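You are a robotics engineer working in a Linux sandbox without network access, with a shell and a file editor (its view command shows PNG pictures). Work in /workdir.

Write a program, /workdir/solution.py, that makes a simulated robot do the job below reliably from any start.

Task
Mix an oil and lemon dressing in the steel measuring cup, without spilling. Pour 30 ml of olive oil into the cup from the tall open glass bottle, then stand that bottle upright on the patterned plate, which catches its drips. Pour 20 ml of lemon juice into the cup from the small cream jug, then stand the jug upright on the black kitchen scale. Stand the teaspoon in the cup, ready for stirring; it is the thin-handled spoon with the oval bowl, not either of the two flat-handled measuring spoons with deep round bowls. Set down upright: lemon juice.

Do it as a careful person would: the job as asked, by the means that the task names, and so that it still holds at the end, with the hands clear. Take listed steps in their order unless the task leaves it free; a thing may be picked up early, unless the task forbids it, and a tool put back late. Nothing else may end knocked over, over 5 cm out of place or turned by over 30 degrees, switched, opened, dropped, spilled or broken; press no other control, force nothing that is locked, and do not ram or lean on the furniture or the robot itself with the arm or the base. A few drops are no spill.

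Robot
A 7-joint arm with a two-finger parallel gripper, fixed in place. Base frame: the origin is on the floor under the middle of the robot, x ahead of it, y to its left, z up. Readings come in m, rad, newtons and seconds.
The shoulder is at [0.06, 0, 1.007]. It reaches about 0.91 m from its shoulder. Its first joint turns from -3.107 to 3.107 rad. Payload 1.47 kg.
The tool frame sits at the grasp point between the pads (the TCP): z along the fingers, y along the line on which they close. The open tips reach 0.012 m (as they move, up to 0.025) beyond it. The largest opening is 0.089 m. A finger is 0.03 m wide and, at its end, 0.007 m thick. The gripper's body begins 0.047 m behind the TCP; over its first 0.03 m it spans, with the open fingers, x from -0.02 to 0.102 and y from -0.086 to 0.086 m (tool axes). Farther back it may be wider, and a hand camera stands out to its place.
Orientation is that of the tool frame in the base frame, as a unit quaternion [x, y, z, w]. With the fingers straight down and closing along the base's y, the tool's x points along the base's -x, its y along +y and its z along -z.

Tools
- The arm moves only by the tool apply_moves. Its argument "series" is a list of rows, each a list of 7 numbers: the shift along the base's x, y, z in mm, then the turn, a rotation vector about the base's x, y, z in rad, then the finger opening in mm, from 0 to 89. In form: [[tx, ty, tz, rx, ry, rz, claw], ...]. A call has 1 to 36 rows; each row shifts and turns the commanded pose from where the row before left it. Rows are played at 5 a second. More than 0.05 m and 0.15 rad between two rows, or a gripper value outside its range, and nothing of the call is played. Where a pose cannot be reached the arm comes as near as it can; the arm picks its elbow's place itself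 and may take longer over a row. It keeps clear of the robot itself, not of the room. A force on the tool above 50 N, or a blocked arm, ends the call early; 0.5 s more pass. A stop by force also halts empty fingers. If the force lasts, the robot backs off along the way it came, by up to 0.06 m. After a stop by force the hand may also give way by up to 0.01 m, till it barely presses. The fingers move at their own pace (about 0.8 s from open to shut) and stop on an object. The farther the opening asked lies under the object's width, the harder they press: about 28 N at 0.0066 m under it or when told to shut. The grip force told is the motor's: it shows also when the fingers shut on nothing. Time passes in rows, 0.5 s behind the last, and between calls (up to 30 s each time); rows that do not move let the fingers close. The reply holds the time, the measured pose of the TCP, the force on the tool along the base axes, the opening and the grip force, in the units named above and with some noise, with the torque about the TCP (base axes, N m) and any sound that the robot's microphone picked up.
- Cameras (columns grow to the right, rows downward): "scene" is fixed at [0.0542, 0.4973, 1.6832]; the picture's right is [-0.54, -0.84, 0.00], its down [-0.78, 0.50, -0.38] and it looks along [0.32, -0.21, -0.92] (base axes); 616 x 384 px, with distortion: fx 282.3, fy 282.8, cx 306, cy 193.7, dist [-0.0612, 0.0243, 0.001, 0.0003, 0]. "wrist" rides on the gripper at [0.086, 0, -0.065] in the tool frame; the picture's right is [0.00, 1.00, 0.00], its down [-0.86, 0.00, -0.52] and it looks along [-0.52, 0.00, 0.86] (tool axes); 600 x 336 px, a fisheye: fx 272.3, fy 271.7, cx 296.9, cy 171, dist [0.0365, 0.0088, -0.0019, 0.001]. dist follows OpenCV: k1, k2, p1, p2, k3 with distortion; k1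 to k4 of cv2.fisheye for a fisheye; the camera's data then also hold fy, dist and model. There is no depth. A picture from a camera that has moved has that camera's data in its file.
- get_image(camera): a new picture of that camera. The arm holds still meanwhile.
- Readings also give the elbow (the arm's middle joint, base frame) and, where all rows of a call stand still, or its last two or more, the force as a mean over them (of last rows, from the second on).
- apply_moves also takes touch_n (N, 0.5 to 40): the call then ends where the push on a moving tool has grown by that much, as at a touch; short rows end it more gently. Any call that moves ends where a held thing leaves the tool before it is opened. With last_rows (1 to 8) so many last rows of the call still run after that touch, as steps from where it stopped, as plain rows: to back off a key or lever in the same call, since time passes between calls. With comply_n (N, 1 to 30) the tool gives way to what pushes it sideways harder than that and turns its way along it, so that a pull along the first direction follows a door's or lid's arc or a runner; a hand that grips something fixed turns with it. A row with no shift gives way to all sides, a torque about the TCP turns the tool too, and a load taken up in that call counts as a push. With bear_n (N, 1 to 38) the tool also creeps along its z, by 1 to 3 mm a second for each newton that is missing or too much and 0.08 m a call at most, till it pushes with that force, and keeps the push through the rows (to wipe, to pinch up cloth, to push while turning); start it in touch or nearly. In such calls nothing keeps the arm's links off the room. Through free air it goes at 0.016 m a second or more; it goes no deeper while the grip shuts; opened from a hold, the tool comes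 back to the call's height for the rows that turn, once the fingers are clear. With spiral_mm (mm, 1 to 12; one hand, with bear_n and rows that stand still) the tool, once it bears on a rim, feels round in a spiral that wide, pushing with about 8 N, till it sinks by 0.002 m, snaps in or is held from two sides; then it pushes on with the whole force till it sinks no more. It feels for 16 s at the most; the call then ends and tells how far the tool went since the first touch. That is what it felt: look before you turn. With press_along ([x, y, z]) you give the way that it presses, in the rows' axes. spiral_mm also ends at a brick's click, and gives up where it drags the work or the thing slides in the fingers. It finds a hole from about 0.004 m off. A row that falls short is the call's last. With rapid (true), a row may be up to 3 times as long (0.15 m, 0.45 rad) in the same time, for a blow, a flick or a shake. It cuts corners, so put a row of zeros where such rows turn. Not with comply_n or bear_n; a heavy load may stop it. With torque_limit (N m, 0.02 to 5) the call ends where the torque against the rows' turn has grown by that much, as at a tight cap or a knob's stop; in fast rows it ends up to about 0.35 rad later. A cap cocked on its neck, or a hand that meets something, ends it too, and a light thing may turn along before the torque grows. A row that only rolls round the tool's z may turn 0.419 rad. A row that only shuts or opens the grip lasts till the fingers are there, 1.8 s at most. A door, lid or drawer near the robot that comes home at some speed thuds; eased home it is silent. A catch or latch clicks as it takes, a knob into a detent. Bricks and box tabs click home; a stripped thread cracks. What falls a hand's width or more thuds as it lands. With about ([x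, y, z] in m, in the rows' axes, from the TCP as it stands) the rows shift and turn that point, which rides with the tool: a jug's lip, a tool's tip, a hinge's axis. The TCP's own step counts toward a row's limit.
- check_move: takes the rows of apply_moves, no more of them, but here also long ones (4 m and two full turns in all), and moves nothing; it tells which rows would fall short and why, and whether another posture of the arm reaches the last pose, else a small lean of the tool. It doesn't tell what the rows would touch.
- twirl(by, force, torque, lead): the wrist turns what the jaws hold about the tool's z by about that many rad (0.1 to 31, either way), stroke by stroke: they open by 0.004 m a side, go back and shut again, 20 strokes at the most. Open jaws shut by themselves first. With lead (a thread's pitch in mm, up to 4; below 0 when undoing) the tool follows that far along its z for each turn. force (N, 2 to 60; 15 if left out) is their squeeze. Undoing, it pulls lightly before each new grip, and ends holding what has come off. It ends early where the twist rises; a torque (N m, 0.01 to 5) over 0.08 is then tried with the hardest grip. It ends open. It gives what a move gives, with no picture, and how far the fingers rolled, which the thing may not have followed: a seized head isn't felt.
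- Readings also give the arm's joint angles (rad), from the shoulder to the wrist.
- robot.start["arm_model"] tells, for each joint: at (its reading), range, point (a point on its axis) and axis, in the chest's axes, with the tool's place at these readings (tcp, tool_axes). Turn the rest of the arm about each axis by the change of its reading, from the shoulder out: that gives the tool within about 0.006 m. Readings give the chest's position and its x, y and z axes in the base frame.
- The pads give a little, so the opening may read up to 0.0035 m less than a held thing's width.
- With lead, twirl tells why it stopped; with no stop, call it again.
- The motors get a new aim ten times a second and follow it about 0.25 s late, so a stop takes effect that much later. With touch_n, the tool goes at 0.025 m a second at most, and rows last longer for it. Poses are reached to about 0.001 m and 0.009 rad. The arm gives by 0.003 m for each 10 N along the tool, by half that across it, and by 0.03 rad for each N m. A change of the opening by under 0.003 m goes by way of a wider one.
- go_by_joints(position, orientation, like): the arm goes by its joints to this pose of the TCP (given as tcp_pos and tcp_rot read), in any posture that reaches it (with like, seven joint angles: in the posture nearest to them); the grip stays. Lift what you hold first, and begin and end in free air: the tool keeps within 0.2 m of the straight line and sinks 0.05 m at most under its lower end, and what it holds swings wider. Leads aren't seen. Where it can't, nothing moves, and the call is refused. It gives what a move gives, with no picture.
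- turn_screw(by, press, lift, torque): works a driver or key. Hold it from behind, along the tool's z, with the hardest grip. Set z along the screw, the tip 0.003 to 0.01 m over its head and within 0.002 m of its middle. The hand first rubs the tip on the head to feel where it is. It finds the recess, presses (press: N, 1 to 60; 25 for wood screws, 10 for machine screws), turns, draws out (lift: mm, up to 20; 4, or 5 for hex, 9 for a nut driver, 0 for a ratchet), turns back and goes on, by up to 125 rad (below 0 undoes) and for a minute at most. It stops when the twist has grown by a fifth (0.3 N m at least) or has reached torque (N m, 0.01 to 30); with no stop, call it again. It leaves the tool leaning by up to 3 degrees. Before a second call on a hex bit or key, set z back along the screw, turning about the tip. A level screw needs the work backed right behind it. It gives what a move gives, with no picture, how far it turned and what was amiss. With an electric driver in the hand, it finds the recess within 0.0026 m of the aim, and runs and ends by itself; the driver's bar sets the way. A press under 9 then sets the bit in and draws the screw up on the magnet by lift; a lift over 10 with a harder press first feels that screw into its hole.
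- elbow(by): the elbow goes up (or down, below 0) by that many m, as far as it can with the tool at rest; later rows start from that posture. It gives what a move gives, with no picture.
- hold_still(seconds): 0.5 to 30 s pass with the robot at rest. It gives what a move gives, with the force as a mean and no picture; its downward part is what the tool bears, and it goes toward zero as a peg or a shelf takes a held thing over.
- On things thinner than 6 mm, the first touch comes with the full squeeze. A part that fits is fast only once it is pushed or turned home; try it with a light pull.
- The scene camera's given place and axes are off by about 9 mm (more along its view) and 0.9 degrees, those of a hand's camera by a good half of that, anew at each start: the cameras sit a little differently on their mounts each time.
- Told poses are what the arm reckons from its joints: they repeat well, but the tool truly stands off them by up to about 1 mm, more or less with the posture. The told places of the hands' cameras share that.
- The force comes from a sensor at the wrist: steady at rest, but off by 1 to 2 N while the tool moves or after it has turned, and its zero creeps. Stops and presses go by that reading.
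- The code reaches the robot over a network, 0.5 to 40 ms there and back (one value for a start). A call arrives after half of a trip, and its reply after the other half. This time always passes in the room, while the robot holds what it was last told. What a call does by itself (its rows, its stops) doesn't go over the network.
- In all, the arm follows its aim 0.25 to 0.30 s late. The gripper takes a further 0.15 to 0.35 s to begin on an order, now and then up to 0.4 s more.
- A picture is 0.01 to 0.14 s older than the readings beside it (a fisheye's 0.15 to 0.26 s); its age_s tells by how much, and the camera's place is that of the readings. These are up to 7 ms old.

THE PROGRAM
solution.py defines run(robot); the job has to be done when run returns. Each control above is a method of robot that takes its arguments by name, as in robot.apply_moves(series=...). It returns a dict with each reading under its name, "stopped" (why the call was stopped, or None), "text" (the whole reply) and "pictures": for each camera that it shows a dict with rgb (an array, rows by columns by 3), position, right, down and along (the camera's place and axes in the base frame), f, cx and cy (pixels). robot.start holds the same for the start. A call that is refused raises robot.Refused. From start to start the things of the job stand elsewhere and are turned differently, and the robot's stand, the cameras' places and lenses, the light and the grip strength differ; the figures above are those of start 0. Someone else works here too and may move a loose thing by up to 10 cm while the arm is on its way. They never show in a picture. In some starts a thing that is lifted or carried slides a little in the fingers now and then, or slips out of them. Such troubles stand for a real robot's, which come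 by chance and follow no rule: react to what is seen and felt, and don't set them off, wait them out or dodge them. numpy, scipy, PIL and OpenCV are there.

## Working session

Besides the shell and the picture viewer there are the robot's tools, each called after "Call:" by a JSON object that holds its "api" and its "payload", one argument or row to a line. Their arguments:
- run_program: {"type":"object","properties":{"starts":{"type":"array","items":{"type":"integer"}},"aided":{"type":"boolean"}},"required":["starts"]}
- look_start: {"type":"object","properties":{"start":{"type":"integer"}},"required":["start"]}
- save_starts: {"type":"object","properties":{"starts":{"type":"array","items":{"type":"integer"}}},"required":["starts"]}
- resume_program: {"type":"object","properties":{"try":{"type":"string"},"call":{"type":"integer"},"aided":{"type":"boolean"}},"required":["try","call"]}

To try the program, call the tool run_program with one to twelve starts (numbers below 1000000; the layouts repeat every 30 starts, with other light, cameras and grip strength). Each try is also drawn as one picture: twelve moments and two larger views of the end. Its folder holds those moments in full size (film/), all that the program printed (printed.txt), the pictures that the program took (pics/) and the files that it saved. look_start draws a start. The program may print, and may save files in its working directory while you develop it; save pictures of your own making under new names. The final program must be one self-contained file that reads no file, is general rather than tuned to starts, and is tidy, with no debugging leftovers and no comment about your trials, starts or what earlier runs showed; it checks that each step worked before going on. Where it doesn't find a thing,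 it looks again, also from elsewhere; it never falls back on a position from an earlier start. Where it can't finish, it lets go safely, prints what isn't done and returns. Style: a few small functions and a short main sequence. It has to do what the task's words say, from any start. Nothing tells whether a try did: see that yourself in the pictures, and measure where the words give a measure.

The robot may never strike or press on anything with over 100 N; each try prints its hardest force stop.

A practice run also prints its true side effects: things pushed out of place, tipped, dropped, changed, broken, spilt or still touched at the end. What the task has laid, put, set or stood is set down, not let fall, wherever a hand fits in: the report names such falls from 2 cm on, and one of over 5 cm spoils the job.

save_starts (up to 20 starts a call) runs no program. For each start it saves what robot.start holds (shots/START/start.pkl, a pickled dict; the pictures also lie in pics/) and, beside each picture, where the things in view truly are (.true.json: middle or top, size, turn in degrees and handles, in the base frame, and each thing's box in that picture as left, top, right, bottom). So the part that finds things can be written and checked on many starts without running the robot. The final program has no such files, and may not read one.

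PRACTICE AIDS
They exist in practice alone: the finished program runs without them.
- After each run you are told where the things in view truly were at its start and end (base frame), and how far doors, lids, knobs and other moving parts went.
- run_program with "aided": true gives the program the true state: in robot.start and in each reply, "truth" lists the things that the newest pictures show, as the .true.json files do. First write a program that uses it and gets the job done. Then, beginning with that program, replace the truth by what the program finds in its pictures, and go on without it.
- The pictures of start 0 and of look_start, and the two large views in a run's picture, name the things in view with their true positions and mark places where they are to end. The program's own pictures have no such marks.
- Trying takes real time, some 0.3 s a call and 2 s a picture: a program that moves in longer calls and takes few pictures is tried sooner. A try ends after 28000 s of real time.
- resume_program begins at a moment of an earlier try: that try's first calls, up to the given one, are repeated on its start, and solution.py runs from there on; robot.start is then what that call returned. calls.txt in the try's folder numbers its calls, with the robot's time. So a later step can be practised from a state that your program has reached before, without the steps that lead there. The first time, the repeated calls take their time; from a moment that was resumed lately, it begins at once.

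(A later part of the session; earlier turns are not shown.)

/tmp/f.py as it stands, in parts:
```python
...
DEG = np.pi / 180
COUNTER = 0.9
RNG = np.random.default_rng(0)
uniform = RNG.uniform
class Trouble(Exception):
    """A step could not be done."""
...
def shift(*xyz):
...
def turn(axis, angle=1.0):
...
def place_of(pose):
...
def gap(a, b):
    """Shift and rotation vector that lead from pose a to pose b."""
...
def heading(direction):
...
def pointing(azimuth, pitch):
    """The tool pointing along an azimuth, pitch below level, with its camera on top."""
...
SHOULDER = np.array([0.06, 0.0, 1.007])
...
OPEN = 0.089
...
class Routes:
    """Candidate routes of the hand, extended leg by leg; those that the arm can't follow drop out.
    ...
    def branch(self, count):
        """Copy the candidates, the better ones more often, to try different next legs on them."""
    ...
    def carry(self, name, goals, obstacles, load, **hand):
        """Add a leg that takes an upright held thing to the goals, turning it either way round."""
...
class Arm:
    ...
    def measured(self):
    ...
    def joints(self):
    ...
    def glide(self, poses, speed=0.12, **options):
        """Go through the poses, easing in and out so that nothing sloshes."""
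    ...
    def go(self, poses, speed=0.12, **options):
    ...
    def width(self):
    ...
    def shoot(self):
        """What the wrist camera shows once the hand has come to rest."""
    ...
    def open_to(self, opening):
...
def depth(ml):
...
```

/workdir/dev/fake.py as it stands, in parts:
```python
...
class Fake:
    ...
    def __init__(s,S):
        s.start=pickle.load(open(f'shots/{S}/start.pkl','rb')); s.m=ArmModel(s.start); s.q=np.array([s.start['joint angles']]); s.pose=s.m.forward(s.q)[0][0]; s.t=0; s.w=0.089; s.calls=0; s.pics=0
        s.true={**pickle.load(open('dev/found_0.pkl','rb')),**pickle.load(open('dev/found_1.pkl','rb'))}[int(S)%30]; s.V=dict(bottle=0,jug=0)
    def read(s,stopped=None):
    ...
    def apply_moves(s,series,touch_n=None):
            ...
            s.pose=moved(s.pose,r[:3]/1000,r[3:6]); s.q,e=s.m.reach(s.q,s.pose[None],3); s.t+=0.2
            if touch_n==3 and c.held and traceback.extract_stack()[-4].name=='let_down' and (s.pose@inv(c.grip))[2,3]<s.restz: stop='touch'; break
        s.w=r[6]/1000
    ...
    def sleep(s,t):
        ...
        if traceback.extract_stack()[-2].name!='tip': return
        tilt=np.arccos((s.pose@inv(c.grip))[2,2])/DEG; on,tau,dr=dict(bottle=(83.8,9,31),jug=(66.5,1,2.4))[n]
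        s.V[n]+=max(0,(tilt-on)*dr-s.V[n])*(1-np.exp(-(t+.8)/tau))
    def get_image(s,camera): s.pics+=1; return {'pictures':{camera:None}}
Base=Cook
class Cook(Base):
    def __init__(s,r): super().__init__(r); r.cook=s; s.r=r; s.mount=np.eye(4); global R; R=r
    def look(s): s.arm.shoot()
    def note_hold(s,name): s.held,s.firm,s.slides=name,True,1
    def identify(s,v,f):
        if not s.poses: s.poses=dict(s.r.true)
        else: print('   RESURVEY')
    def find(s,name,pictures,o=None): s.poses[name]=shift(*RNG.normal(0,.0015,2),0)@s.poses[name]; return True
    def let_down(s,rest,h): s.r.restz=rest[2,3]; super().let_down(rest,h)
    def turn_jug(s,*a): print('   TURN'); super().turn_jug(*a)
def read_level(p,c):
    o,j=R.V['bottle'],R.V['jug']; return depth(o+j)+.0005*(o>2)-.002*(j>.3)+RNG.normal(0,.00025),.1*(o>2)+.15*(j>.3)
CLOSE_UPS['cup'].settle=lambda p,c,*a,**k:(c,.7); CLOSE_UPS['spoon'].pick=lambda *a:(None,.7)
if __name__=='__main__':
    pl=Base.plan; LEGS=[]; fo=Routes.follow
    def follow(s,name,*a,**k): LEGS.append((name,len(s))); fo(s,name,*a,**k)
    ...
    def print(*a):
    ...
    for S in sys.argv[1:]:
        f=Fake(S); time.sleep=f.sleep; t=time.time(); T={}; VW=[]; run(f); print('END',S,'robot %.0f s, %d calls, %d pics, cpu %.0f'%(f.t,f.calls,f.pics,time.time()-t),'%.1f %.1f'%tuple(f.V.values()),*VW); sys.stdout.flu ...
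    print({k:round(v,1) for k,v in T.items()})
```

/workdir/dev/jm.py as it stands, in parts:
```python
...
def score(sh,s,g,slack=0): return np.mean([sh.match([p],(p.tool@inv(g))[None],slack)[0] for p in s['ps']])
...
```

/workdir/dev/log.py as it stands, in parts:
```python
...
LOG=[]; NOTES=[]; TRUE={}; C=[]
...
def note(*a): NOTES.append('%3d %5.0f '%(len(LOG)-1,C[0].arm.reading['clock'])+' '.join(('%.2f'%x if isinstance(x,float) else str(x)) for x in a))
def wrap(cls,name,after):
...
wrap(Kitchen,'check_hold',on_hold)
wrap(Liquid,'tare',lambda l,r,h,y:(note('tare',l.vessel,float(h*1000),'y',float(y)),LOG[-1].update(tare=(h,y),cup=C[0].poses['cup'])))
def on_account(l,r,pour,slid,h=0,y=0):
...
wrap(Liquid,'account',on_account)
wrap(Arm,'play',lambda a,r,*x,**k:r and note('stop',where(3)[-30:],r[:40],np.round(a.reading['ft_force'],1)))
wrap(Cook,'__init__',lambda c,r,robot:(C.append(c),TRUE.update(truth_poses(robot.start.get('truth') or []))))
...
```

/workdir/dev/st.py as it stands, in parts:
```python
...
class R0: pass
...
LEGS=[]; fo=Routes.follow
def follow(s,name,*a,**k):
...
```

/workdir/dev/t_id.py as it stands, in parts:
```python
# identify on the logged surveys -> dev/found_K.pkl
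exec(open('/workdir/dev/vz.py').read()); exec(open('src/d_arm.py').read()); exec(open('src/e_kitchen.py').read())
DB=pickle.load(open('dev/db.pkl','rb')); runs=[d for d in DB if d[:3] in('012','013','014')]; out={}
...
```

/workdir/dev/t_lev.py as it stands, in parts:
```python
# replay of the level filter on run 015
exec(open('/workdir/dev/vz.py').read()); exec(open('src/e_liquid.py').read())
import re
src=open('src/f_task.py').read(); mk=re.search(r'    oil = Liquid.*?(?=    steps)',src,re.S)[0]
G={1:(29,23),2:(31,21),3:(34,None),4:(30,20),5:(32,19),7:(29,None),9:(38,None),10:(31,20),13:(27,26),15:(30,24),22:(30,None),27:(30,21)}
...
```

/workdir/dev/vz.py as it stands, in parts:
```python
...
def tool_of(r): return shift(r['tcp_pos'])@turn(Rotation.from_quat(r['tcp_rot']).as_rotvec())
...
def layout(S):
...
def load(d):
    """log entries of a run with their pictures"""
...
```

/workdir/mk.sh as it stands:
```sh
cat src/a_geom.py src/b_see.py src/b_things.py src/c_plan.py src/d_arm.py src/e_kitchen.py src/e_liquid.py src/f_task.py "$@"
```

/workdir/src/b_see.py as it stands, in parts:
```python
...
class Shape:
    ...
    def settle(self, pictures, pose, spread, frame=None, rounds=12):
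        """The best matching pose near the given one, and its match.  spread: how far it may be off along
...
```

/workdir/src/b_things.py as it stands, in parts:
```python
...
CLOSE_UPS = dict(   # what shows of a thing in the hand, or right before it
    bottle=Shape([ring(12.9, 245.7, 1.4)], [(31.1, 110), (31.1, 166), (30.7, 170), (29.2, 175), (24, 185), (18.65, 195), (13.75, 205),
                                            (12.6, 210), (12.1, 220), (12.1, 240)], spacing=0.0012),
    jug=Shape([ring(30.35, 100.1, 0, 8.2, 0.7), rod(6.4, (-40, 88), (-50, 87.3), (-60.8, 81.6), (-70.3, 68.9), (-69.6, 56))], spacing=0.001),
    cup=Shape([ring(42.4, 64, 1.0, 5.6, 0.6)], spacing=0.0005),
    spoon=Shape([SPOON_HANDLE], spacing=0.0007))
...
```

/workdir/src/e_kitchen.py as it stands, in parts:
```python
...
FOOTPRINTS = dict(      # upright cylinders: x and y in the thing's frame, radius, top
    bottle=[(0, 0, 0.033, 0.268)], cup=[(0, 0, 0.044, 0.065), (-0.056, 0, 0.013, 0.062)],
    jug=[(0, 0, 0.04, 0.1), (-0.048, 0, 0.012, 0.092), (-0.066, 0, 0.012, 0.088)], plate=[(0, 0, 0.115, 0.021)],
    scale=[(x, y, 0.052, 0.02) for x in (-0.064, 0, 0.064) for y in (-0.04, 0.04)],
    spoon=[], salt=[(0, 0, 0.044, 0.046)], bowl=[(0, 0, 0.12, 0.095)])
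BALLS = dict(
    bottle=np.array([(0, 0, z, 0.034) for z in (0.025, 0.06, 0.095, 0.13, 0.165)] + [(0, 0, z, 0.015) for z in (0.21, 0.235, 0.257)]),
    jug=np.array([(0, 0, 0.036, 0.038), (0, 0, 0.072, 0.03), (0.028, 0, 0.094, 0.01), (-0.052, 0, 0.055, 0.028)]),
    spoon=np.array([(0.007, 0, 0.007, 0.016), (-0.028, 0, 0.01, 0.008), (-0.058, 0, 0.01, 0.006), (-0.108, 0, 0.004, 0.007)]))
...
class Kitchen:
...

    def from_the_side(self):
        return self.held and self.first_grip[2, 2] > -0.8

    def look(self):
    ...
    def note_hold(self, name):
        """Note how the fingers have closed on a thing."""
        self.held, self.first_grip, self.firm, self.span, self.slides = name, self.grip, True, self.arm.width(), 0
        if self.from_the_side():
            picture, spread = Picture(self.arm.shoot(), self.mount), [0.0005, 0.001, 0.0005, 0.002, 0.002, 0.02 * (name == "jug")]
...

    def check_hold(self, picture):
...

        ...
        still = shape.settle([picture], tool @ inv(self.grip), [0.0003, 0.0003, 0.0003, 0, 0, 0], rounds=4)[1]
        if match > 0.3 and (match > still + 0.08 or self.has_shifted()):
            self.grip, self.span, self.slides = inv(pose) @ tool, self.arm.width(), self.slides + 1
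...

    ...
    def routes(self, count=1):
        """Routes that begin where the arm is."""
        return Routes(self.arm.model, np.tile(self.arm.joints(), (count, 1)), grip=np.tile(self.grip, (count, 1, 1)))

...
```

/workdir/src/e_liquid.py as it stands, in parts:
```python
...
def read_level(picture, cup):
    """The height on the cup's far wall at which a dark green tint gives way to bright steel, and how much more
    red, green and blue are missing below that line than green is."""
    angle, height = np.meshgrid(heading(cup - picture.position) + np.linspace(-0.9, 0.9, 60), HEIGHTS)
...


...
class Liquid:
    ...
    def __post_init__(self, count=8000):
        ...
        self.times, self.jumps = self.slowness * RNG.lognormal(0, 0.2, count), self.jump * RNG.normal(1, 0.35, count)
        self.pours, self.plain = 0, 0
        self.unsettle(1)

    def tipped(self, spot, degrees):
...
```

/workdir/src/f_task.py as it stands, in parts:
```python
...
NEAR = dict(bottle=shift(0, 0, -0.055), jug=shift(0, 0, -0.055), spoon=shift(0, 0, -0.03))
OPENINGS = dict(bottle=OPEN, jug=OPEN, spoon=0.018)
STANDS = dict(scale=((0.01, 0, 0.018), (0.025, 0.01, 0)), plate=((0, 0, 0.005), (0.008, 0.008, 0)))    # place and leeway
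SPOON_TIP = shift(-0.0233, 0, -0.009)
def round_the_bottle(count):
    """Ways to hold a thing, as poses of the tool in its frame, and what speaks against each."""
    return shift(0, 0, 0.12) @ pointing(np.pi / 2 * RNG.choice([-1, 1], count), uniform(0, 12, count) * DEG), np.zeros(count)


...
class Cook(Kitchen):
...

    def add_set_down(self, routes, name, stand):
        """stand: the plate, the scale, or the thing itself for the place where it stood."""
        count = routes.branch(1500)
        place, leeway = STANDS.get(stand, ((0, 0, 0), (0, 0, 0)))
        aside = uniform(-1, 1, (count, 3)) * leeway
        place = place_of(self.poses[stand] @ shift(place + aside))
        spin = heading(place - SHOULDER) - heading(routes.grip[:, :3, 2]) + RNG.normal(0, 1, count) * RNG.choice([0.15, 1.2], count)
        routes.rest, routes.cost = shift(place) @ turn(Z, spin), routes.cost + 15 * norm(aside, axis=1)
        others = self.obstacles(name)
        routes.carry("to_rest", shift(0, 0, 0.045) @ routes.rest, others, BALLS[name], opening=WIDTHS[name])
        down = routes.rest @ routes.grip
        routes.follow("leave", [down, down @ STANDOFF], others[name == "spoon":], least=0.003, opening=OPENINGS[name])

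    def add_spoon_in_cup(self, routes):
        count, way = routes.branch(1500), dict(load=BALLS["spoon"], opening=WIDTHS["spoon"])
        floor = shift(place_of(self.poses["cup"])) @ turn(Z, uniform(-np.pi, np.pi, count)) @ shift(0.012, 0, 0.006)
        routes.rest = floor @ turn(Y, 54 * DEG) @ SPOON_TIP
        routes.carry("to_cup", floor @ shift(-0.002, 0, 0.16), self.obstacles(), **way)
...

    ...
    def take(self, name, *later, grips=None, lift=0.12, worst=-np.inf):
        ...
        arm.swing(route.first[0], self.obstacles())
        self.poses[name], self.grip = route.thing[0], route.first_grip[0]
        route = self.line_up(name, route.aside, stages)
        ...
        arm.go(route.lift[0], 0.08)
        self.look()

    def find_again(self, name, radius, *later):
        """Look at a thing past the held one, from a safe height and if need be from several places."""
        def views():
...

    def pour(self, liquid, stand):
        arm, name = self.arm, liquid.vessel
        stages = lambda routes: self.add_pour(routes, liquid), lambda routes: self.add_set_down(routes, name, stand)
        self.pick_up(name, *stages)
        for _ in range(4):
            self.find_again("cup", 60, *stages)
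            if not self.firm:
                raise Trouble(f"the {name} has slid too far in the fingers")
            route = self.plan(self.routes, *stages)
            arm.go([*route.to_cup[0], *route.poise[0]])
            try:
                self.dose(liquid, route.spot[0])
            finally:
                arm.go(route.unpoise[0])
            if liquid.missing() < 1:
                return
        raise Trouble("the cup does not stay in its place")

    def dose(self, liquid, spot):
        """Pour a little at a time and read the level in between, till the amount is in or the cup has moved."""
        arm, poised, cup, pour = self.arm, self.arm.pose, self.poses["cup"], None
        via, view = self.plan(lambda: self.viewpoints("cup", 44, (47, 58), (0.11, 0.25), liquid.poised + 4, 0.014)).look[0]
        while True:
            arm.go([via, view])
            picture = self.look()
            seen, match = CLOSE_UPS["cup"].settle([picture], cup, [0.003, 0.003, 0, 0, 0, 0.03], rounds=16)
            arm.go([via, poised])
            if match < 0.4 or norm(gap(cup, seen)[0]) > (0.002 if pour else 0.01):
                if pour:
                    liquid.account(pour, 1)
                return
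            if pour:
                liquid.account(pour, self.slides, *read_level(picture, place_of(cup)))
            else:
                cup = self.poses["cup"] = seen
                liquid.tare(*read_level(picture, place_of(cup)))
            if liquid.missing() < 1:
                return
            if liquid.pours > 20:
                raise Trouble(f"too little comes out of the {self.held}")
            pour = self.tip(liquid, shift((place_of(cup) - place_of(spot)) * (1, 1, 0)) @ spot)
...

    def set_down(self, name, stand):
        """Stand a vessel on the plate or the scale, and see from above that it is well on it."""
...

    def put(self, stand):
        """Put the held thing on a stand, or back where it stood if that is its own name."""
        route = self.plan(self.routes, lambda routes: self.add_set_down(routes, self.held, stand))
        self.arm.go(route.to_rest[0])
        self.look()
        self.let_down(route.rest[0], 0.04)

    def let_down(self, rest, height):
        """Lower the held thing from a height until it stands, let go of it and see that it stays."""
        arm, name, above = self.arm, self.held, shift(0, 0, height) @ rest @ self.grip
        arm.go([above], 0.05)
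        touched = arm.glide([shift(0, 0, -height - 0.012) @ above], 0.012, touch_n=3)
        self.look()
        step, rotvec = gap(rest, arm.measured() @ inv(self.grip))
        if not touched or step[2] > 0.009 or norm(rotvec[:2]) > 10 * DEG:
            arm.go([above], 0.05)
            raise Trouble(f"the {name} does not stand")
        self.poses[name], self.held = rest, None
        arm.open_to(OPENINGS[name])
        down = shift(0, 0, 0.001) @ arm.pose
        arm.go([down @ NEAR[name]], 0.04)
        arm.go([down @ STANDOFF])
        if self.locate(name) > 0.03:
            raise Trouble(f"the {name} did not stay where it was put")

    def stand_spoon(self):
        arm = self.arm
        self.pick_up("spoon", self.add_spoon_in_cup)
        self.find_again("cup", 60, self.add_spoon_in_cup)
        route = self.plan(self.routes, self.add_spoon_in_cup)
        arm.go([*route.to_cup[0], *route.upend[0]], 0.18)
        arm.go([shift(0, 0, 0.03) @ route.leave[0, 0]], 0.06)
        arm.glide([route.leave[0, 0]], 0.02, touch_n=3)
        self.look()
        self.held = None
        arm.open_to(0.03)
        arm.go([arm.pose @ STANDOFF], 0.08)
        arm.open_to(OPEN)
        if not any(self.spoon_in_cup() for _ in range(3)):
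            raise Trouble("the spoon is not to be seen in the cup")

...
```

```bash
cd /workdir; python3 - <<'E'
def sub(path, pairs):
    s=open(path).read()
    for a,b in pairs:
        assert s.count(a)==1,(path,a,s.count(a))
        s=s.replace(a,b)
    open(path,'w').write(s)
def between(path,a,b,new):
    s=open(path).read(); i=s.index(a); j=s.index(b,i); open(path,'w').write(s[:i]+new+s[j:])
sub('src/e_liquid.py',[('''    """The height on the cup's far wall at which a dark green tint gives way to bright steel, and how much more
    red, green and blue are missing below that line than green is."""''','''    """The height on the cup's far wall at which a dark, greenish tint gives way to bright steel, and how much
    more of each colour than of green that tint takes away."""'''),("        self.pours, self.plain = 0, 0\n        self.unsettle(1)\n","        self.pours, self.plain = 0, 0\n")])
sub('src/e_kitchen.py',[("match > still + 0.08 or","match > still + 0.14 or"),
("""        return Routes(self.arm.model, np.tile(self.arm.joints(), (count, 1)), grip=np.tile(self.grip, (count, 1, 1)))""",
"""        return Routes(self.arm.model, np.tile(self.arm.joints(), (count, 1)), grip=np.tile(self.grip, (count, 1, 1)),
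                      first_grip=np.tile(self.first_grip, (count, 1, 1)))"""),
("""        self.held, self.first_grip, self.firm, self.span, self.slides = name, self.grip, True, self.arm.width(), 0
""","""        self.held, self.firm, self.span, self.slides = name, True, self.arm.width(), 0
"""),
("""    def from_the_side(self):""","""    def held_pose(self):
        return self.arm.measured() @ inv(self.grip)

    def from_the_side(self):""")])
sub('src/f_task.py',[("OPENINGS = dict(bottle=OPEN, jug=OPEN, spoon=0.018)\n","OPENINGS = dict(bottle=OPEN, jug=0.086, spoon=0.018)\nLEANS = dict(bottle=5 * DEG, jug=20 * DEG, spoon=5 * DEG)   # from so far it rights itself when it is let go\nFOOT = 0.029                                                # the radius that either vessel stands on\n"),
("shift(0, 0, 0.12) @ pointing(np.pi / 2 * RNG.choice([-1, 1], count), uniform(0, 12, count) * DEG)","shift(0, 0, 0.105) @ pointing(np.pi / 2 * RNG.choice([-1, 1], count), uniform(2, 12, count) * DEG)"),
("self.poses[name], self.grip = route.thing[0], route.first_grip[0]","self.poses[name], self.grip, self.first_grip = route.thing[0], route.grip[0], route.grip[0]"),
('''        self.look()
        self.let_down(goal, 0.012)
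''','''        self.look()
        if not self.let_down(goal[2, 3]):
            raise Trouble("the jug does not stand")
''')])
between('src/f_task.py',"    def add_set_down(","    def add_spoon_in_cup",'''    def add_set_down(self, routes, name, stand):
        """stand: the plate, the scale, or the thing itself for the place where it stood.  A vessel that has
        pivoted in the fingers may be brought down on the far edge of its foot, which keeps the wrist up."""
        count, ahead = routes.branch(1500), turn(Z, heading(routes.grip[:, :3, 2]))
        place, leeway = STANDS.get(stand, ((0, 0, 0), (0, 0, 0)))
        aside = uniform(-1, 1, (count, 3)) * leeway
        place = place_of(self.poses[stand] @ shift(place + aside))
        spin = heading(place - SHOULDER) - heading(ahead[:, :3, 0]) + RNG.normal(0, 1, count) * RNG.choice([0.15, 1.2], count)
        pivot = (routes.grip - routes.first_grip)[:, 2, 2].clip(0, 0.75 * LEANS[name])
        edge, lean = ahead @ shift(FOOT, 0, 0), pivot * uniform(-0.5, 1.5, count).clip(0, 1)
        routes.rest, routes.cost = shift(place) @ turn(Z, spin), routes.cost + 15 * norm(aside, axis=1) + 5 * lean
        routes.landing, others = routes.rest @ edge @ turn(Y, lean) @ inv(edge), self.obstacles(name)
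        routes.carry("to_rest", shift(0, 0, 0.045) @ routes.landing, others, BALLS[name], opening=WIDTHS[name])
        free = routes.rest @ routes.first_grip
        routes.follow("leave", [routes.landing @ routes.grip, free, free @ STANDOFF], others[name == "spoon":], least=0.003, opening=OPENINGS[name])

''')
between('src/f_task.py',"    def pour(self","    def set_down(",'''    def pour(self, liquid, stand):
        arm, name = self.arm, liquid.vessel
        stages = lambda routes: self.add_pour(routes, liquid), lambda routes: self.add_set_down(routes, name, stand)
        self.pick_up(name, *stages)
        liquid.unsettle(1)
        for _ in range(4):
            self.need_firm_hold()
            self.find_again("cup", 60, *stages)
            self.need_firm_hold()
            route = self.plan(self.routes, *stages)
            arm.go([*route.to_cup[0], *route.poise[0]])
            try:
                if self.dose(liquid, route.spot[0]):
                    return
            finally:
                arm.go(route.unpoise[0])
        raise Trouble(f"the cup and the {name} do not keep their places")

    def dose(self, liquid, spot):
        """Pour a little at a time and read the level in between.  Tells whether the amount is in; it gives up
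        before that if the cup has moved, or the vessel far in the fingers."""
        arm, poised, grip = self.arm, self.arm.pose, self.grip
        via, view = self.plan(lambda: self.viewpoints("cup", 44, (47, 58), (0.11, 0.25), liquid.poised + 4, 0.014)).look[0]
        liquid.new_view()
        while liquid.pours < 20:
            arm.go([via, view])
            reading = self.read_cup()
            arm.go([via, poised])
            if not reading:
                return False
            liquid.compare(*reading)
            if liquid.missing() < 1:
                return True
            if norm(gap(grip, self.grip)[0]) > 0.018:
                return False
            self.tip(liquid, shift((place_of(self.poses["cup"]) - place_of(spot)) * (1, 1, 0)) @ spot)
            arm.go([poised])
        raise Trouble(f"too little comes out of the {self.held}")

    def read_cup(self):
        """The level in the cup, if that is still in its place."""
        picture, last = self.look(), self.poses["cup"]
        fits = [CLOSE_UPS["cup"].settle([picture], last, [0.003, 0.003, 0, 0, 0, 0.03], rounds=16) for _ in range(3)]
        cup, match = max(fits, key=lambda fit: fit[1])
        if match < 0.4 or norm(gap(last, cup)[0]) > 0.01:
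            return None
        self.poses["cup"] = cup
        return read_level(picture, place_of(cup))

    def tip(self, liquid, spot):
        """One small pour, reckoned by how far the vessel truly leans."""
        arm = self.arm
        arm.go([liquid.tipped(spot, liquid.next_tilt() - 9) @ self.grip])
        self.look()
        self.need_firm_hold()
        liquid.unsettle(np.sqrt(self.slides))
        degrees, self.slides = liquid.next_tilt(), 0
        way = [liquid.tipped(spot, degrees - less) @ self.grip for less in (8, 4, 0)]
        arm.go(way[:-1])
        arm.go(way[-1:], 0.02)
        degrees = np.arccos(self.held_pose()[2, 2]) / DEG
        seconds = liquid.next_stay(degrees)
        time.sleep(seconds)
        arm.go(way[-2::-1])
        liquid.unsettle(self.has_shifted())
        liquid.add(degrees, seconds)

''')
between('src/f_task.py',"    def put(self","    def stand_spoon",'''    def put(self, stand):
        """Put the held thing on a stand, or back where it stood if that is its own name."""
        for _ in range(4):
            route = self.plan(self.routes, lambda routes: self.add_set_down(routes, self.held, stand))
            self.arm.go(route.to_rest[0])
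            self.look()
            if self.let_down(route.rest[0, 2, 3]):
                return
        raise Trouble(f"the {self.held} does not stand")

    def let_down(self, level):
        """Lower the held thing until it stands at a level, and let go of it.  Tells whether it came to that."""
        arm, above, touched, leeway = self.arm, self.arm.pose, False, 0
        for _ in range(4):
            pose = self.held_pose()
            lean = norm(pose[:2, 2])
            height = pose[2, 3] - FOOT * lean - level
            if lean > LEANS[self.held]:
                break
            if touched and height < leeway:
                self.release(shift(*pose[:2, 3], level) @ turn(Z, heading(pose[:3, 0])))
                return True
            touched = arm.glide([shift(0, 0, -height - 0.012) @ arm.pose], 0.012, touch_n=3)
            leeway = 0.012 if pose[2, 3] - self.held_pose()[2, 3] < 0.002 else 0.004        # a jerk can pass for a touch, but hardly twice
            self.look()
        arm.go([above], 0.05)
        return False

    def release(self, rest):
        """Open the fingers, draw them back the way they came and see that the thing stays."""
        arm, name, free = self.arm, self.held, shift(0, 0, 0.001) @ rest @ self.first_grip
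        self.poses[name], self.held = rest, None
        arm.open_to(OPENINGS[name])
        arm.go([free], 0.025)
        arm.go([free @ NEAR[name]], 0.04)
        arm.go([free @ STANDOFF])
        if self.locate(name) > 0.03:
            raise Trouble(f"the {name} did not stay where it was put")

''')
E
cat > /tmp/t.py <<'E'
exec(open('/workdir/dev/st.py').read())
for S in (1,2,3,4,5,7,9,10,13,15,22,27):
    L=load(f'015_start{S}'); print(S,end=' ')
    for i,e in enumerate(L):
        if e['tag'].endswith('let_down') and e['held']:
            n=L[i+1]; g=n['grip']; P=tool_of(e['read'])@inv(g); lean=norm(P[:2,2]); print(e['held'],'%.1f (%.0f)'%(1000*(P[2,3]-.029*lean-COUNTER),lean/DEG),end=' | ')
    print()
E
python3 /tmp/t.py; grep -n "first_grip\|OPENINGS\|arm.opening" src/*.py | cut -c1-150
```

```text
1 bottle 18.0 (0) | bottle 19.5 (0) | bottle 6.4 (0) | jug 19.6 (0) | 
2 bottle 20.0 (0) | bottle 19.8 (0) | bottle 7.2 (0) | jug 19.1 (0) | 
3 bottle 21.2 (0) | bottle 8.5 (0) | jug 19.0 (0) | 
4 bottle 20.3 (0) | bottle 7.2 (0) | jug -0.3 (0) | jug 19.3 (0) | 
5 bottle 18.5 (0) | bottle 7.5 (0) | jug -0.8 (0) | jug 19.0 (0) | 
7 bottle 21.6 (0) | bottle 21.3 (2) | bottle 20.6 (0) | 
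9 bottle 18.2 (3) | bottle 9.8 (0) | jug 25.7 (0) | 
10 bottle 21.0 (0) | bottle 20.0 (0) | bottle 7.5 (0) | jug -0.2 (0) | jug 19.8 (0) | 
13 bottle 18.8 (0) | bottle 19.7 (0) | bottle 6.8 (0) | jug 18.3 (0) | 
15 bottle 19.0 (0) | bottle 20.5 (0) | bottle 6.1 (0) | jug 19.4 (0) | 
22 bottle 1.3 (0) | bottle 21.8 (0) | bottle 6.3 (0) | jug -0.5 (0) | 
27 bottle 21.0 (0) | bottle 48.9 (0) | bottle 48.9 (0) | bottle 48.8 (0) | bottle 49.0 (0) | bottle 21.7 (0) | bottle 21.3 (0) | bottle 7.9 (0) | jug 0.2 (0) | jug 20.9 (0) | 
src/e_kitchen.py:42:        self.grip = self.first_grip = np.eye(4)         # the tool's pose in the frame of the held thing
src/e_kitchen.py:60:        return self.held and self.first_grip[2, 2] > -0.8
src/e_kitchen.py:79:            self.grip = self.first_grip = inv(CLOSE_UPS[name].pick([picture], poses, 0.0005, spread)[0]) @ picture.tool
src/e_kitchen.py:88:        poses, spread = np.vstack([guesses(self.first_grip, 1), guesses(self.grip, 0.35)]), [0.0003, 0.0003, 0.001, *(0.015 * (pla
src/e_kitchen.py:93:        self.firm = max(match, still) > 0.3 and self.grip[2, 3] - self.first_grip[2, 3] < dict(bottle=0.035, jug=0.015)[self.held]
src/e_kitchen.py:173:                      first_grip=np.tile(self.first_grip, (count, 1, 1)))
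src/f_task.py:7:OPENINGS = dict(bottle=OPEN, jug=0.086, spoon=0.018)
src/f_task.py:48:        return Routes.anywhere(self.arm.model, shift(aside) @ thing @ grip @ STANDOFF, thing=thing, grip=grip, first_grip=grip,
src/f_task.py:54:        goal, close = routes.thing @ routes.grip, dict(least=0.003, opening=OPENINGS[name], touching=self.obstacles())
src/f_task.py:88:        pivot = (routes.grip - routes.first_grip)[:, 2, 2].clip(0, 0.75 * LEANS[name])
src/f_task.py:93:        free = routes.rest @ routes.first_grip
src/f_task.py:94:        routes.follow("leave", [routes.landing @ routes.grip, free, free @ STANDOFF], others[name == "spoon":], least=0.003, opening=
src/f_task.py:131:                arm.opening = OPENINGS[name]
src/f_task.py:144:        self.poses[name], self.grip, self.first_grip = route.thing[0], route.grip[0], route.grip[0]
src/f_task.py:311:        arm, name, free = self.arm, self.held, shift(0, 0, 0.001) @ rest @ self.first_grip
src/f_task.py:313:        arm.open_to(OPENINGS[name])
src/f_task.py:352:            arm.open_to(max(arm.opening, min(OPEN, arm.width() * 1.5 + 0.01)))
src/f_task.py:377:                    self.arm.open_to(OPENINGS[self.held])
```

```bash
cd /workdir; python3 - <<'E'
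def sub(path, pairs):
    s=open(path).read()
    for a,b in pairs:
        assert s.count(a)==1,(path,a,s.count(a))
        s=s.replace(a,b)
    open(path,'w').write(s)
def between(path,a,b,new):
    s=open(path).read(); i=s.index(a); j=s.index(b,i); open(path,'w').write(s[:i]+new+s[j:])
sub('src/f_task.py',[("scale=((0.01, 0, 0.018)","scale=((0.01, 0, 0.0195)"),("plate=((0, 0, 0.005)","plate=((0, 0, 0.0065)")])
between('dev/log.py',"wrap(Liquid,'tare'","wrap(Arm,'play'",'''wrap(Liquid,'add',lambda l,r,*pour:setattr(l,'last',pour))
def on_compare(l,r,h,loss):
    pour=getattr(l,'last',None); l.last=None
    note('pour %.2f %.2fs'%pour if pour else 'level '+l.vessel,'h',float(h*1000),'tint',float(loss[l.absorbs]),'-> %.1f+-%.1f onset %.2f+-%.2f tau %.1f'%(l.poured.mean(),l.poured.std(),l.onsets.mean(),l.onsets.std(),l.times.mean())); LOG[-1].update(pour=pour,level=(h,loss),est=l.poured.mean(),cup=C[0].poses['cup'])
wrap(Liquid,'compare',on_compare)
rel0=Cook.release
def release(c,rest):
    P=c.held_pose(); lean=norm(P[:2,2]); note('release',c.held,'lean %.1f height %.1f'%(lean/DEG,1000*(P[2,3]-FOOT*lean-rest[2,3]))); rel0(c,rest)
Cook.release=release
''')
sub('dev/fake.py',[("(s.pose@inv(c.grip))[2,3]<s.restz","(s.pose@inv(c.grip))[2,3]-FOOT*norm((s.pose@inv(c.grip))[:2,2])<s.restz"),
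("dict(bottle=(83.8,9,31),jug=(66.5,1,2.4))[n]","s.flow[n]"),
("s.V[n]+=max(0,(tilt-on)*dr-s.V[n])*(1-np.exp(-(t+.8)/tau))","s.V[n]+=max(0,(tilt-on-RNG.normal(0,2.5/dr if n=='bottle' else .5))*dr-s.V[n])*(1-np.exp(-(t+1.1)/tau)); s.N[n]+=1"),
("s.V=dict(bottle=0,jug=0)","s.V=dict(bottle=0,jug=0); s.N=dict(bottle=0,jug=0); s.flow=dict(bottle=(RNG.normal(84.1,.2),4.6,29),jug=(RNG.normal(68.3,1),1.2,3.4))"),
("    def look(s): s.arm.shoot()\n","""    def look(s):
        s.arm.shoot()
        if s.from_the_side() and uniform()<SLIDE:
            jug=s.held=='jug'; m=shift(0,0,s.grip[2,3]); g=s.grip
            if not jug or g[2,3]<.067: g=shift(0,0,.004)@turn(Y,-.03*jug)@g
            g=m@turn(X,uniform(-.02,.07)*(1+jug)*np.sign(g[1,2]))@inv(m)@g
            if abs(gap(s.first_grip,g)[1][0])<(.4 if jug else .22): s.grip=g; s.slides+=1
            s.firm=s.grip[2,3]-s.first_grip[2,3]<.035
    def release(s,rest):
        P=s.held_pose(); piv=(s.grip-s.first_grip)[2,2]/DEG
        if piv>3: print('    release',s.held,'pivot %.0f lean %.0f'%(piv,norm(P[:2,2])/DEG))
        super().release(rest)
"""),
("s.held,s.firm,s.slides=name,True,1","s.held,s.firm,s.slides,s.span=name,True,0,s.arm.width()"),
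("def let_down(s,rest,h): s.r.restz=rest[2,3]; super().let_down(rest,h)","def let_down(s,level): s.r.restz=level; return super().let_down(level)"),
("return depth(o+j)+.0005*(o>2)-.002*(j>.3)+RNG.normal(0,.00025),.1*(o>2)+.15*(j>.3)","return depth(o+j)+.00235-.00085*(j>.3)+RNG.normal(0,.0002),(.1*(o>2),0,.15*(j>.3))"),
("'%.1f %.1f'%tuple(f.V.values())","'%.1f %.1f'%tuple(f.V.values()),*f.N.values()"),
("Base=Cook\n","Base=Cook; import os; SLIDE=float(os.environ.get('SLIDE',0))\n")])
E
sh mk.sh dev/fake.py > /tmp/f.py; export OMP_NUM_THREADS=1; (SLIDE=.4 timeout 560 python3 /tmp/f.py 0 1 2 3 4 5 6 7 8 9 10 11 12 13 14 > /tmp/a.txt 2>&1 &  SLIDE=.4 timeout 560 python3 /tmp/f.py 15 16 17 18 19 20 21 22 23 24 25 26 27 29 > /tmp/b.txt 2>&1; wait); cat /tmp/a.txt /tmp/b.txt | cut -c1-220
```

```text
    release bottle pivot 5 lean 1
    release jug pivot 14 lean 3
END 0 robot 259 s, 129 calls, 52 pics, cpu 40 29.2 22.4 4 3 216/57 220/60
    release bottle pivot 5 lean 0
    release jug pivot 14 lean 9
END 1 robot 244 s, 126 calls, 48 pics, cpu 36 29.4 22.1 3 2 255/59 213/60
    release bottle pivot 11 lean 0
    pick_up/take free 0.12 cost 2.12
    release jug pivot 8 lean 0
END 2 robot 304 s, 149 calls, 58 pics, cpu 44 31.4 19.1 5 4 226/54 209/58 191/61
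    release bottle pivot 8 lean 0
    pick_up/take free 0.49 cost 2.60
    release jug pivot 19 lean 5
END 3 robot 290 s, 144 calls, 56 pics, cpu 35 29.2 20.4 5 4 197/60 225/56
    release bottle pivot 8 lean 0
   PLAN FAIL pick_up/take [('leave', 226), ('before', 850), ('before', 824), ('before', 820)]
   TURN
    release jug pivot 21 lean 0
END 4 robot 335 s, 168 calls, 64 pics, cpu 40 29.5 20.4 4 6 216/56 205/61
    release bottle pivot 9 lean 3
   PLAN FAIL pick_up/take [('leave', 266), ('before', 1483), ('before', 1421), ('before', 1401)]
   TURN
    release jug pivot 17 lean 0
   PLAN FAIL pick_up/take [('before', 195), ('grasp', 93), ('before', 188), ('grasp', 110)]
Trouble: the arm has no clear way.
   RESURVEY
   PLAN FAIL pick_up/take [('before', 189), ('grasp', 89), ('before', 202), ('grasp', 113)]
Trouble: the arm has no clear way.
   RESURVEY
   PLAN FAIL pick_up/take [('before', 228), ('grasp', 125), ('before', 188), ('grasp', 100)]
Trouble: the arm has no clear way.
   RESURVEY
   PLAN FAIL pick_up/take [('before', 192), ('grasp', 110), ('before', 199), ('grasp', 112)]
Trouble: the arm has no clear way.
   RESURVEY
   PLAN FAIL pick_up/take [('before', 187), ('grasp', 110), ('before', 206), ('grasp', 122)]
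Trouble: the arm has no clear way.
   RESURVEY
Trouble: the arm has no clear way.
Not done: stand the teaspoon in the cup.
END 5 robot 368 s, 209 calls, 103 pics, cpu 42 31.2 19.8 4 4 230/52 216/58
    release bottle pivot 10 lean 4
    release jug pivot 18 lean 0
END 6 robot 269 s, 134 calls, 52 pics, cpu 40 30.3 17.7 3 4 206/58 191/58
    release jug pivot 18 lean 0
END 7 robot 276 s, 138 calls, 52 pics, cpu 39 29.5 19.3 3 4 202/61 214/58
Trouble: the bottle has slid too far in the fingers.
    release bottle pivot 10 lean 0
   RESURVEY
    release bottle pivot 7 lean 0
    pick_up/take free 0.30 cost 2.33
    release jug pivot 12 lean 8
END 8 robot 385 s, 187 calls, 79 pics, cpu 62 30.3 19.6 5 5 212/55 199/59 202/53 190/56
    release bottle pivot 4 lean 0
    pick_up/take free 0.24 cost 2.88
   TURN
    release jug pivot 12 lean 2
END 9 robot 302 s, 152 calls, 60 pics, cpu 56 30.2 19.7 4 4 238/58 215/58
    release bottle pivot 11 lean 0
   PLAN FAIL pick_up/take [('lift', 4), ('to_cup', 1500), ('poise', 194), ('pour', 122)]
   TURN
    release jug pivot 8 lean 6
    pick_up/take free 0.37 cost 2.76
END 10 robot 334 s, 162 calls, 62 pics, cpu 55 32.1 18.3 5 3 221/56 207/53 209/58
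    pick_up/take free 0.79 cost 2.62
    release jug pivot 20 lean 7
END 11 robot 277 s, 139 calls, 52 pics, cpu 44 29.7 21.0 3 4 259/59 229/59
    release jug pivot 22 lean 5
END 15 robot 273 s, 129 calls, 52 pics, cpu 38 28.7 20.9 3 4 208/61 215/57
    release bottle pivot 10 lean 1
   PLAN FAIL pick_up/take [('grasp', 1), ('before', 24), ('grasp', 2), ('before', 23)]
   TURN
    release jug pivot 17 lean 3
END 16 robot 354 s, 178 calls, 66 pics, cpu 50 29.1 21.2 4 6 229/59 227/52 202/59
    release bottle pivot 12 lean 1
   PLAN FAIL pick_up/take [('poise', 546), ('pour', 229), ('unpoise', 2), ('to_rest', 1500)]
   TURN
    release jug pivot 21 lean 0
END 17 robot 308 s, 150 calls, 60 pics, cpu 45 29.3 19.8 3 5 201/54 200/57
    release bottle pivot 8 lean 4
    release jug pivot 6 lean 0
END 18 robot 281 s, 143 calls, 54 pics, cpu 37 30.6 20.1 4 4 214/54 190/60
    release bottle pivot 7 lean 0
   PLAN FAIL pick_up/take [('before', 700), ('grasp', 274), ('before', 651), ('grasp', 270)]
   TURN
    release jug pivot 8 lean 2
END 19 robot 311 s, 156 calls, 60 pics, cpu 52 31.1 18.8 5 2 225/60 197/53 216/59
    release bottle pivot 5 lean 1
   PLAN FAIL take/line_up [('before', 1), ('grasp', 1), ('before', 1), ('grasp', 1)]
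   TURN
    release jug pivot 10 lean 0
END 20 robot 307 s, 159 calls, 59 pics, cpu 52 31.4 18.7 3 4 219/56 205/61
    release jug pivot 22 lean 1
END 21 robot 296 s, 145 calls, 56 pics, cpu 42 30.1 19.5 4 5 234/58 208/57
    release bottle pivot 8 lean 1
   PLAN FAIL pick_up/take [('lift', 49), ('to_cup', 1500), ('poise', 6), ('pour', 6)]
   TURN
    release jug pivot 18 lean 0
   PLAN FAIL pick_up/take [('before', 338), ('grasp', 82), ('before', 320), ('grasp', 62)]
Trouble: the arm has no clear way.
   RESURVEY
   PLAN FAIL pick_up/take [('before', 324), ('grasp', 76), ('before', 348), ('grasp', 71)]
Trouble: the arm has no clear way.
   RESURVEY
   PLAN FAIL pick_up/take [('before', 318), ('grasp', 54), ('before', 328), ('grasp', 69)]
Trouble: the arm has no clear way.
   RESURVEY
   PLAN FAIL pick_up/take [('before', 301), ('grasp', 60), ('before', 312), ('grasp', 57)]
Trouble: the arm has no clear way.
   RESURVEY
   PLAN FAIL pick_up/take [('before', 294), ('grasp', 51), ('before', 301), ('grasp', 59)]
Trouble: the arm has no clear way.
   RESURVEY
Trouble: the arm has no clear way.
Not done: stand the teaspoon in the cup.
END 22 robot 393 s, 219 calls, 107 pics, cpu 52 30.5 20.3 4 6 218/58 195/57
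    release jug pivot 8 lean 1
END 23 robot 279 s, 140 calls, 54 pics, cpu 44 31.1 20.7 3 5 220/61 242/56
    release bottle pivot 5 lean 1
    release jug pivot 5 lean 0
END 24 robot 291 s, 138 calls, 56 pics, cpu 50 30.0 21.8 5 3 200/55 208/55 217/53
    release bottle pivot 11 lean 0
   PLAN FAIL pick_up/take [('lift', 2), ('to_cup', 1500), ('poise', 20), ('pour', 4)]
   TURN
    release jug pivot 8 lean 1
END 25 robot 330 s, 161 calls, 64 pics, cpu 56 30.4 22.0 5 4 229/53 209/56
    release bottle pivot 11 lean 3
    release jug pivot 10 lean 3
END 26 robot 266 s, 135 calls, 52 pics, cpu 41 30.4 18.7 4 3 216/57 204/57
```

```bash
cd /workdir; cat > /tmp/t.py <<'E'
exec(open('/workdir/dev/st.py').read())
F={**pickle.load(open('dev/found_0.pkl','rb')),**pickle.load(open('dev/found_1.pkl','rb'))}
ims=[]
for S in range(30):
    if S==28: continue
    T=layout(S); W=F[S]
    e=norm(place_of(T['spoon'])-place_of(W['spoon']))*1000 if 'spoon' in T else -1
    P=T.get('spoon',W['spoon']); g=place_of(P@shift(-.074,0,0))
    r=R0(); r.start=pickle.load(open(f'shots/{S}/start.pkl','rb')); c=Cook(r); c.poses=dict(W); c.poses['spoon']=P
    c.poses['bottle']=W['plate']@shift(STANDS['plate'][0]); c.poses['jug']=W['scale']@shift(STANDS['scale'][0])
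    d={n:min(np.hypot(g[0]-x,g[1]-y)-r for x,y,r,_ in c.cylinders(n)) for n in c.poses if FOOTPRINTS[n]}
    LEGS.clear()
    try: ro=c.plan(lambda:c.approaches('spoon',across_the_spoon),lambda r:c.add_grasp(r,'spoon'),c.add_spoon_in_cup); s='score %.1f'%ro.score()[0]
    except NoWay: s='FAIL'
    print(S,'err %.0f'%e,'reach %.2f'%norm((g-SHOULDER)[:2]),s,{n:round(v*1000) for n,v in d.items() if v<.09},[l[1:] for l in LEGS[:3]])
E
OMP_NUM_THREADS=1 python3 /tmp/t.py
```

```text
0 err 3 reach 0.60 score 0.3 {} [(1951, 1886), (1886, 1830), (1830, 1830)]
1 err 3 reach 0.52 score 0.3 {} [(2325, 2190), (2190, 2110), (2110, 2082)]
2 err 1 reach 0.65 score -0.5 {'salt': 37} [(1760, 1729), (1729, 1583), (1583, 1580)]
3 err 2 reach 0.52 score 0.3 {} [(2400, 2165), (2165, 2108), (2108, 2085)]
4 err 3 reach 0.67 score 0.0 {} [(1365, 1345), (1345, 1211), (1211, 1201)]
5 err 529 reach 0.75 score -1.2 {'scale': 67, 'salt': 64} [(475, 469), (469, 265), (265, 176)]
6 err 3 reach 0.61 score 0.2 {} [(1972, 1918), (1918, 1867), (1867, 1865)]
7 err 2 reach 0.66 score 0.2 {} [(1494, 1468), (1468, 1333), (1333, 1330)]
8 err 1 reach 0.52 score 0.3 {} [(2257, 2040), (2040, 1926), (1926, 1900)]
9 err 2 reach 0.52 score 0.3 {} [(2531, 2361), (2361, 2291), (2291, 2264)]
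10 err 1 reach 0.75 score -1.9 {'bowl': 65} [(710, 706), (706, 354), (354, 287)]
11 err 1 reach 0.63 score -0.4 {'bowl': 65} [(1916, 1843), (1843, 1377), (1377, 1375)]
12 err 2 reach 0.68 score 0.0 {'bowl': 86} [(1302, 1289), (1289, 1109), (1109, 1095)]
13 err 2 reach 0.63 score 0.3 {'salt': 83} [(1971, 1904), (1904, 1839), (1839, 1837)]
14 err 2 reach 0.58 score 0.2 {} [(2034, 1933), (1933, 1827), (1827, 1821)]
15 err 3 reach 0.71 score -0.3 {'bowl': 85, 'salt': 84} [(925, 909), (909, 622), (622, 566)]
16 err 1 reach 0.70 score -0.2 {'bowl': 86} [(1156, 1144), (1144, 938), (938, 881)]
17 err 2 reach 0.61 score 0.2 {} [(1617, 1551), (1551, 1448), (1448, 1440)]
18 err 1 reach 0.55 score 0.2 {} [(2026, 1919), (1919, 1839), (1839, 1828)]
19 err 3 reach 0.44 score 0.3 {} [(2563, 2280), (2280, 2228), (2228, 2214)]
20 err 6 reach 0.52 score 0.3 {} [(2380, 2137), (2137, 2072), (2072, 2049)]
21 err 4 reach 0.66 score 0.1 {} [(1306, 1268), (1268, 1106), (1106, 1100)]
22 err 579 reach 0.67 score 0.0 {'scale': 57} [(1220, 1185), (1185, 1067), (1067, 1057)]
23 err 3 reach 0.58 score 0.3 {} [(2058, 1950), (1950, 1769), (1769, 1765)]
24 err 3 reach 0.61 score 0.3 {} [(2125, 2055), (2055, 1995), (1995, 1992)]
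25 err 1 reach 0.55 score -0.4 {'bowl': 69} [(2017, 1905), (1905, 1382), (1382, 1372)]
26 err 1 reach 0.67 score -0.5 {'bowl': 79, 'salt': 76} [(1087, 1028), (1028, 817), (817, 801)]
27 err 1 reach 0.67 score -0.4 {'salt': 43} [(1522, 1490), (1490, 1325), (1325, 1317)]
29 err 2 reach 0.57 score 0.2 {} [(2286, 2169), (2169, 2107), (2107, 2101)]
```

```bash
cd /workdir; cat dev/t_id.py; echo -----; cat dev/t_loc.py; ls runs | tr '\n' ' '
```

```text
# identify on the logged surveys -> dev/found_K.pkl
exec(open('/workdir/dev/vz.py').read()); exec(open('src/d_arm.py').read()); exec(open('src/e_kitchen.py').read())
DB=pickle.load(open('dev/db.pkl','rb')); runs=[d for d in DB if d[:3] in('012','013','014')]; out={}
se=Shape.search; M=[]
def search(s,*a):
    r=se(s,*a); M.append(r[1]); return r
Shape.search=search
for d in [d for d in runs if len(sys.argv)<3 or d[9:] in sys.argv[2].split(',')][int(sys.argv[1])::2]:
    L=DB[d]; k=Kitchen.__new__(Kitchen); k.held=None; k.poses={}; k.ruled_out={n:[] for n in SHAPES}; k.mount=L[0]['mount']; T=L[-1]['true']; t=time.time(); M.clear(); s=''
    try: k.identify([(rgb(e),carried_balls(e['pose'],e['hand'])) for e in L[:9]],True)
    except Trouble as x: s=str(x)
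    for n in k.poses:
        if n in T:
            v=vec(inv(T[n])@k.poses[n])
            if norm(v[:3])>7 or abs(v[5])>12 and n in('cup','jug','scale','spoon'): s+=' !!%s %.0fmm %.0fd'%(n,norm(v[:3]),v[5])
    if 'spoon' in k.poses: P=[pic(e,k.mount) for e in L[:9]]; s+=' false spoon %.2f'%se(SHAPES['spoon'],P,k.poses['scale'],*BEFORE_THE_SCALE,[(x,y,r+.015) for o in k.poses for x,y,r,_ in k.cylinders(o)]+[(*T['spoon'][:2,3],.06)])[1]; P=0
    print(d[9:],np.round(M,2),'salt',(place_of(inv(T['scale'])@k.poses['salt'])[:2]*1000).round() if 'salt' in k.poses else None,s,'%.0fs'%(time.time()-t),flush=True); out[int(d[9:])%30]=k.poses
    for e in L: e.pop('rgb',0)
if len(sys.argv)<3: pickle.dump(out,open(f'dev/found_{sys.argv[1]}.pkl','wb'))
-----
# locate on single logged pictures: true match / error, best false match
exec(open('/workdir/dev/vz.py').read()); exec(open('src/d_arm.py').read()); exec(open('src/e_kitchen.py').read())
exec(sys.argv[1])
DB=pickle.load(open('dev/db.pkl','rb'))
def cases(d):
    L=DB[d]; last=None; nxt=None
    for i,e in enumerate(L):
        if e['cam']!='wrist': continue
        t=e['tag']; later=[x['held'] for x in L[i:] if x['held']]
        if e['held']: last=e['held']
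        if t.endswith('take') and not e['held']:
            n='spoon' if 'spoon' in t else later[0] if later else None
            if n: yield ('near ' if L[i-1]['tag']==t and abs(norm(gap(L[i-1]['pose'],e['pose'])[0])-.07)<.035 else 'off ')+n,n,e
        elif t.endswith('find_again'):
            n='cup' if not t.startswith('set_down') else dict(bottle='plate',jug='scale')[e['held']]; yield 'again '+n,n,e
        elif t=='set_down' and e['held']: n=dict(bottle='plate',jug='scale')[e['held']]; yield 'over '+n,n,e
        elif t in('set_down','set_down/let_down') and not e['held']: yield 'after '+last,last,e
R={}
for d in DB:
    if d[:3] not in sys.argv[2]: continue
    for key,n,e in cases(d):
        if len(sys.argv)>3 and not any(k in key for k in sys.argv[3].split(',')): continue
        p=pic(e); T=e['true'][n]; k=Kitchen.__new__(Kitchen); k.held=e['held']; k.poses={m:P for m,P in e['true'].items()}
        o=shift(*(uniform(-.07,.07,2)),0)@T
        beside=[m for m,P in k.poses.items() if m not in(n,k.held) and abs(P[2,3]-T[2,3])<.002]; av=[(x,y,r+.015) for m in beside for x,y,r,_ in k.cylinders(m)]
        t=time.time(); P,m=SHAPES[n].search([p],o,*NEARBY,av); t=time.time()-t; v=vec(inv(T)@P)
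        Q,ms=SHAPES[n].settle([p],T,[.003,.003,0,0,0,.04]); w=vec(inv(T)@Q)
        try: mf=SHAPES[n].search([p],o,*NEARBY,av+[(*T[:2,3],.04)])[1]
        except Exception: mf=0
        ang=abs(v[5]) if n in('jug','spoon','cup') else 0
        R.setdefault(key,[]).append((m,ms,mf,norm(v[:2]),ang,norm(w[:2]),t))
        if norm(v[:2])>7 or ang>7 or m<LEAST_MATCH[n]+.05: print('  ',d,key,'m %.2f settle %.2f false %.2f'%(m,ms,mf),v.round(),w.round(),e['file'][-14:])
        e.pop('rgb')
for k,r in R.items():
    r=np.array(r); print('%-13s n %2d match %.2f..%.2f false<%.2f err med %.1f max %.1f ang %.1f settle-err max %.1f t %.1f'%(k,len(r),r[:,:2].max(1).min(),r[:,0].max(),r[:,2].max(),np.median(r[:,3]),r[:,3].max(),r[:,4].max(),r[:,5].max(),r[:,6].mean()))
003_start0 004_start0 005_start0 006_start0 007_start1 008_start1 008_start25 009_start10 009_start11 009_start13 009_start15 009_start2 009_start22 009_start27 009_start3 009_start4 009_start5 009_start7 009_start9 010_start0 010_start1 010_start10 010_start13 010_start15 010_start22 010_start27 010_start3 010_start4 010_start5 010_start7 010_start9 011_start1 011_start10 011_start15 011_start22 011_start27 011_start3 011_start4 011_start5 011_start7 011_start9 012_start10 012_start11 012_start30 012_start31 012_start32 012_start33 012_start34 012_start35 012_start36 012_start37 012_start38 012_start39 013_start12 013_start13 013_start14 013_start15 013_start16 013_start17 013_start18 013_start19 013_start20 013_start21 013_start22 013_start33 014_start23 014_start24 014_start25 014_start26 014_start27 014_start29 015_start1 015_start10 015_start13 015_start15 015_start2 015_start22 015_start27 015_start3 015_start4 015_start5 015_start7 015_start9 
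```

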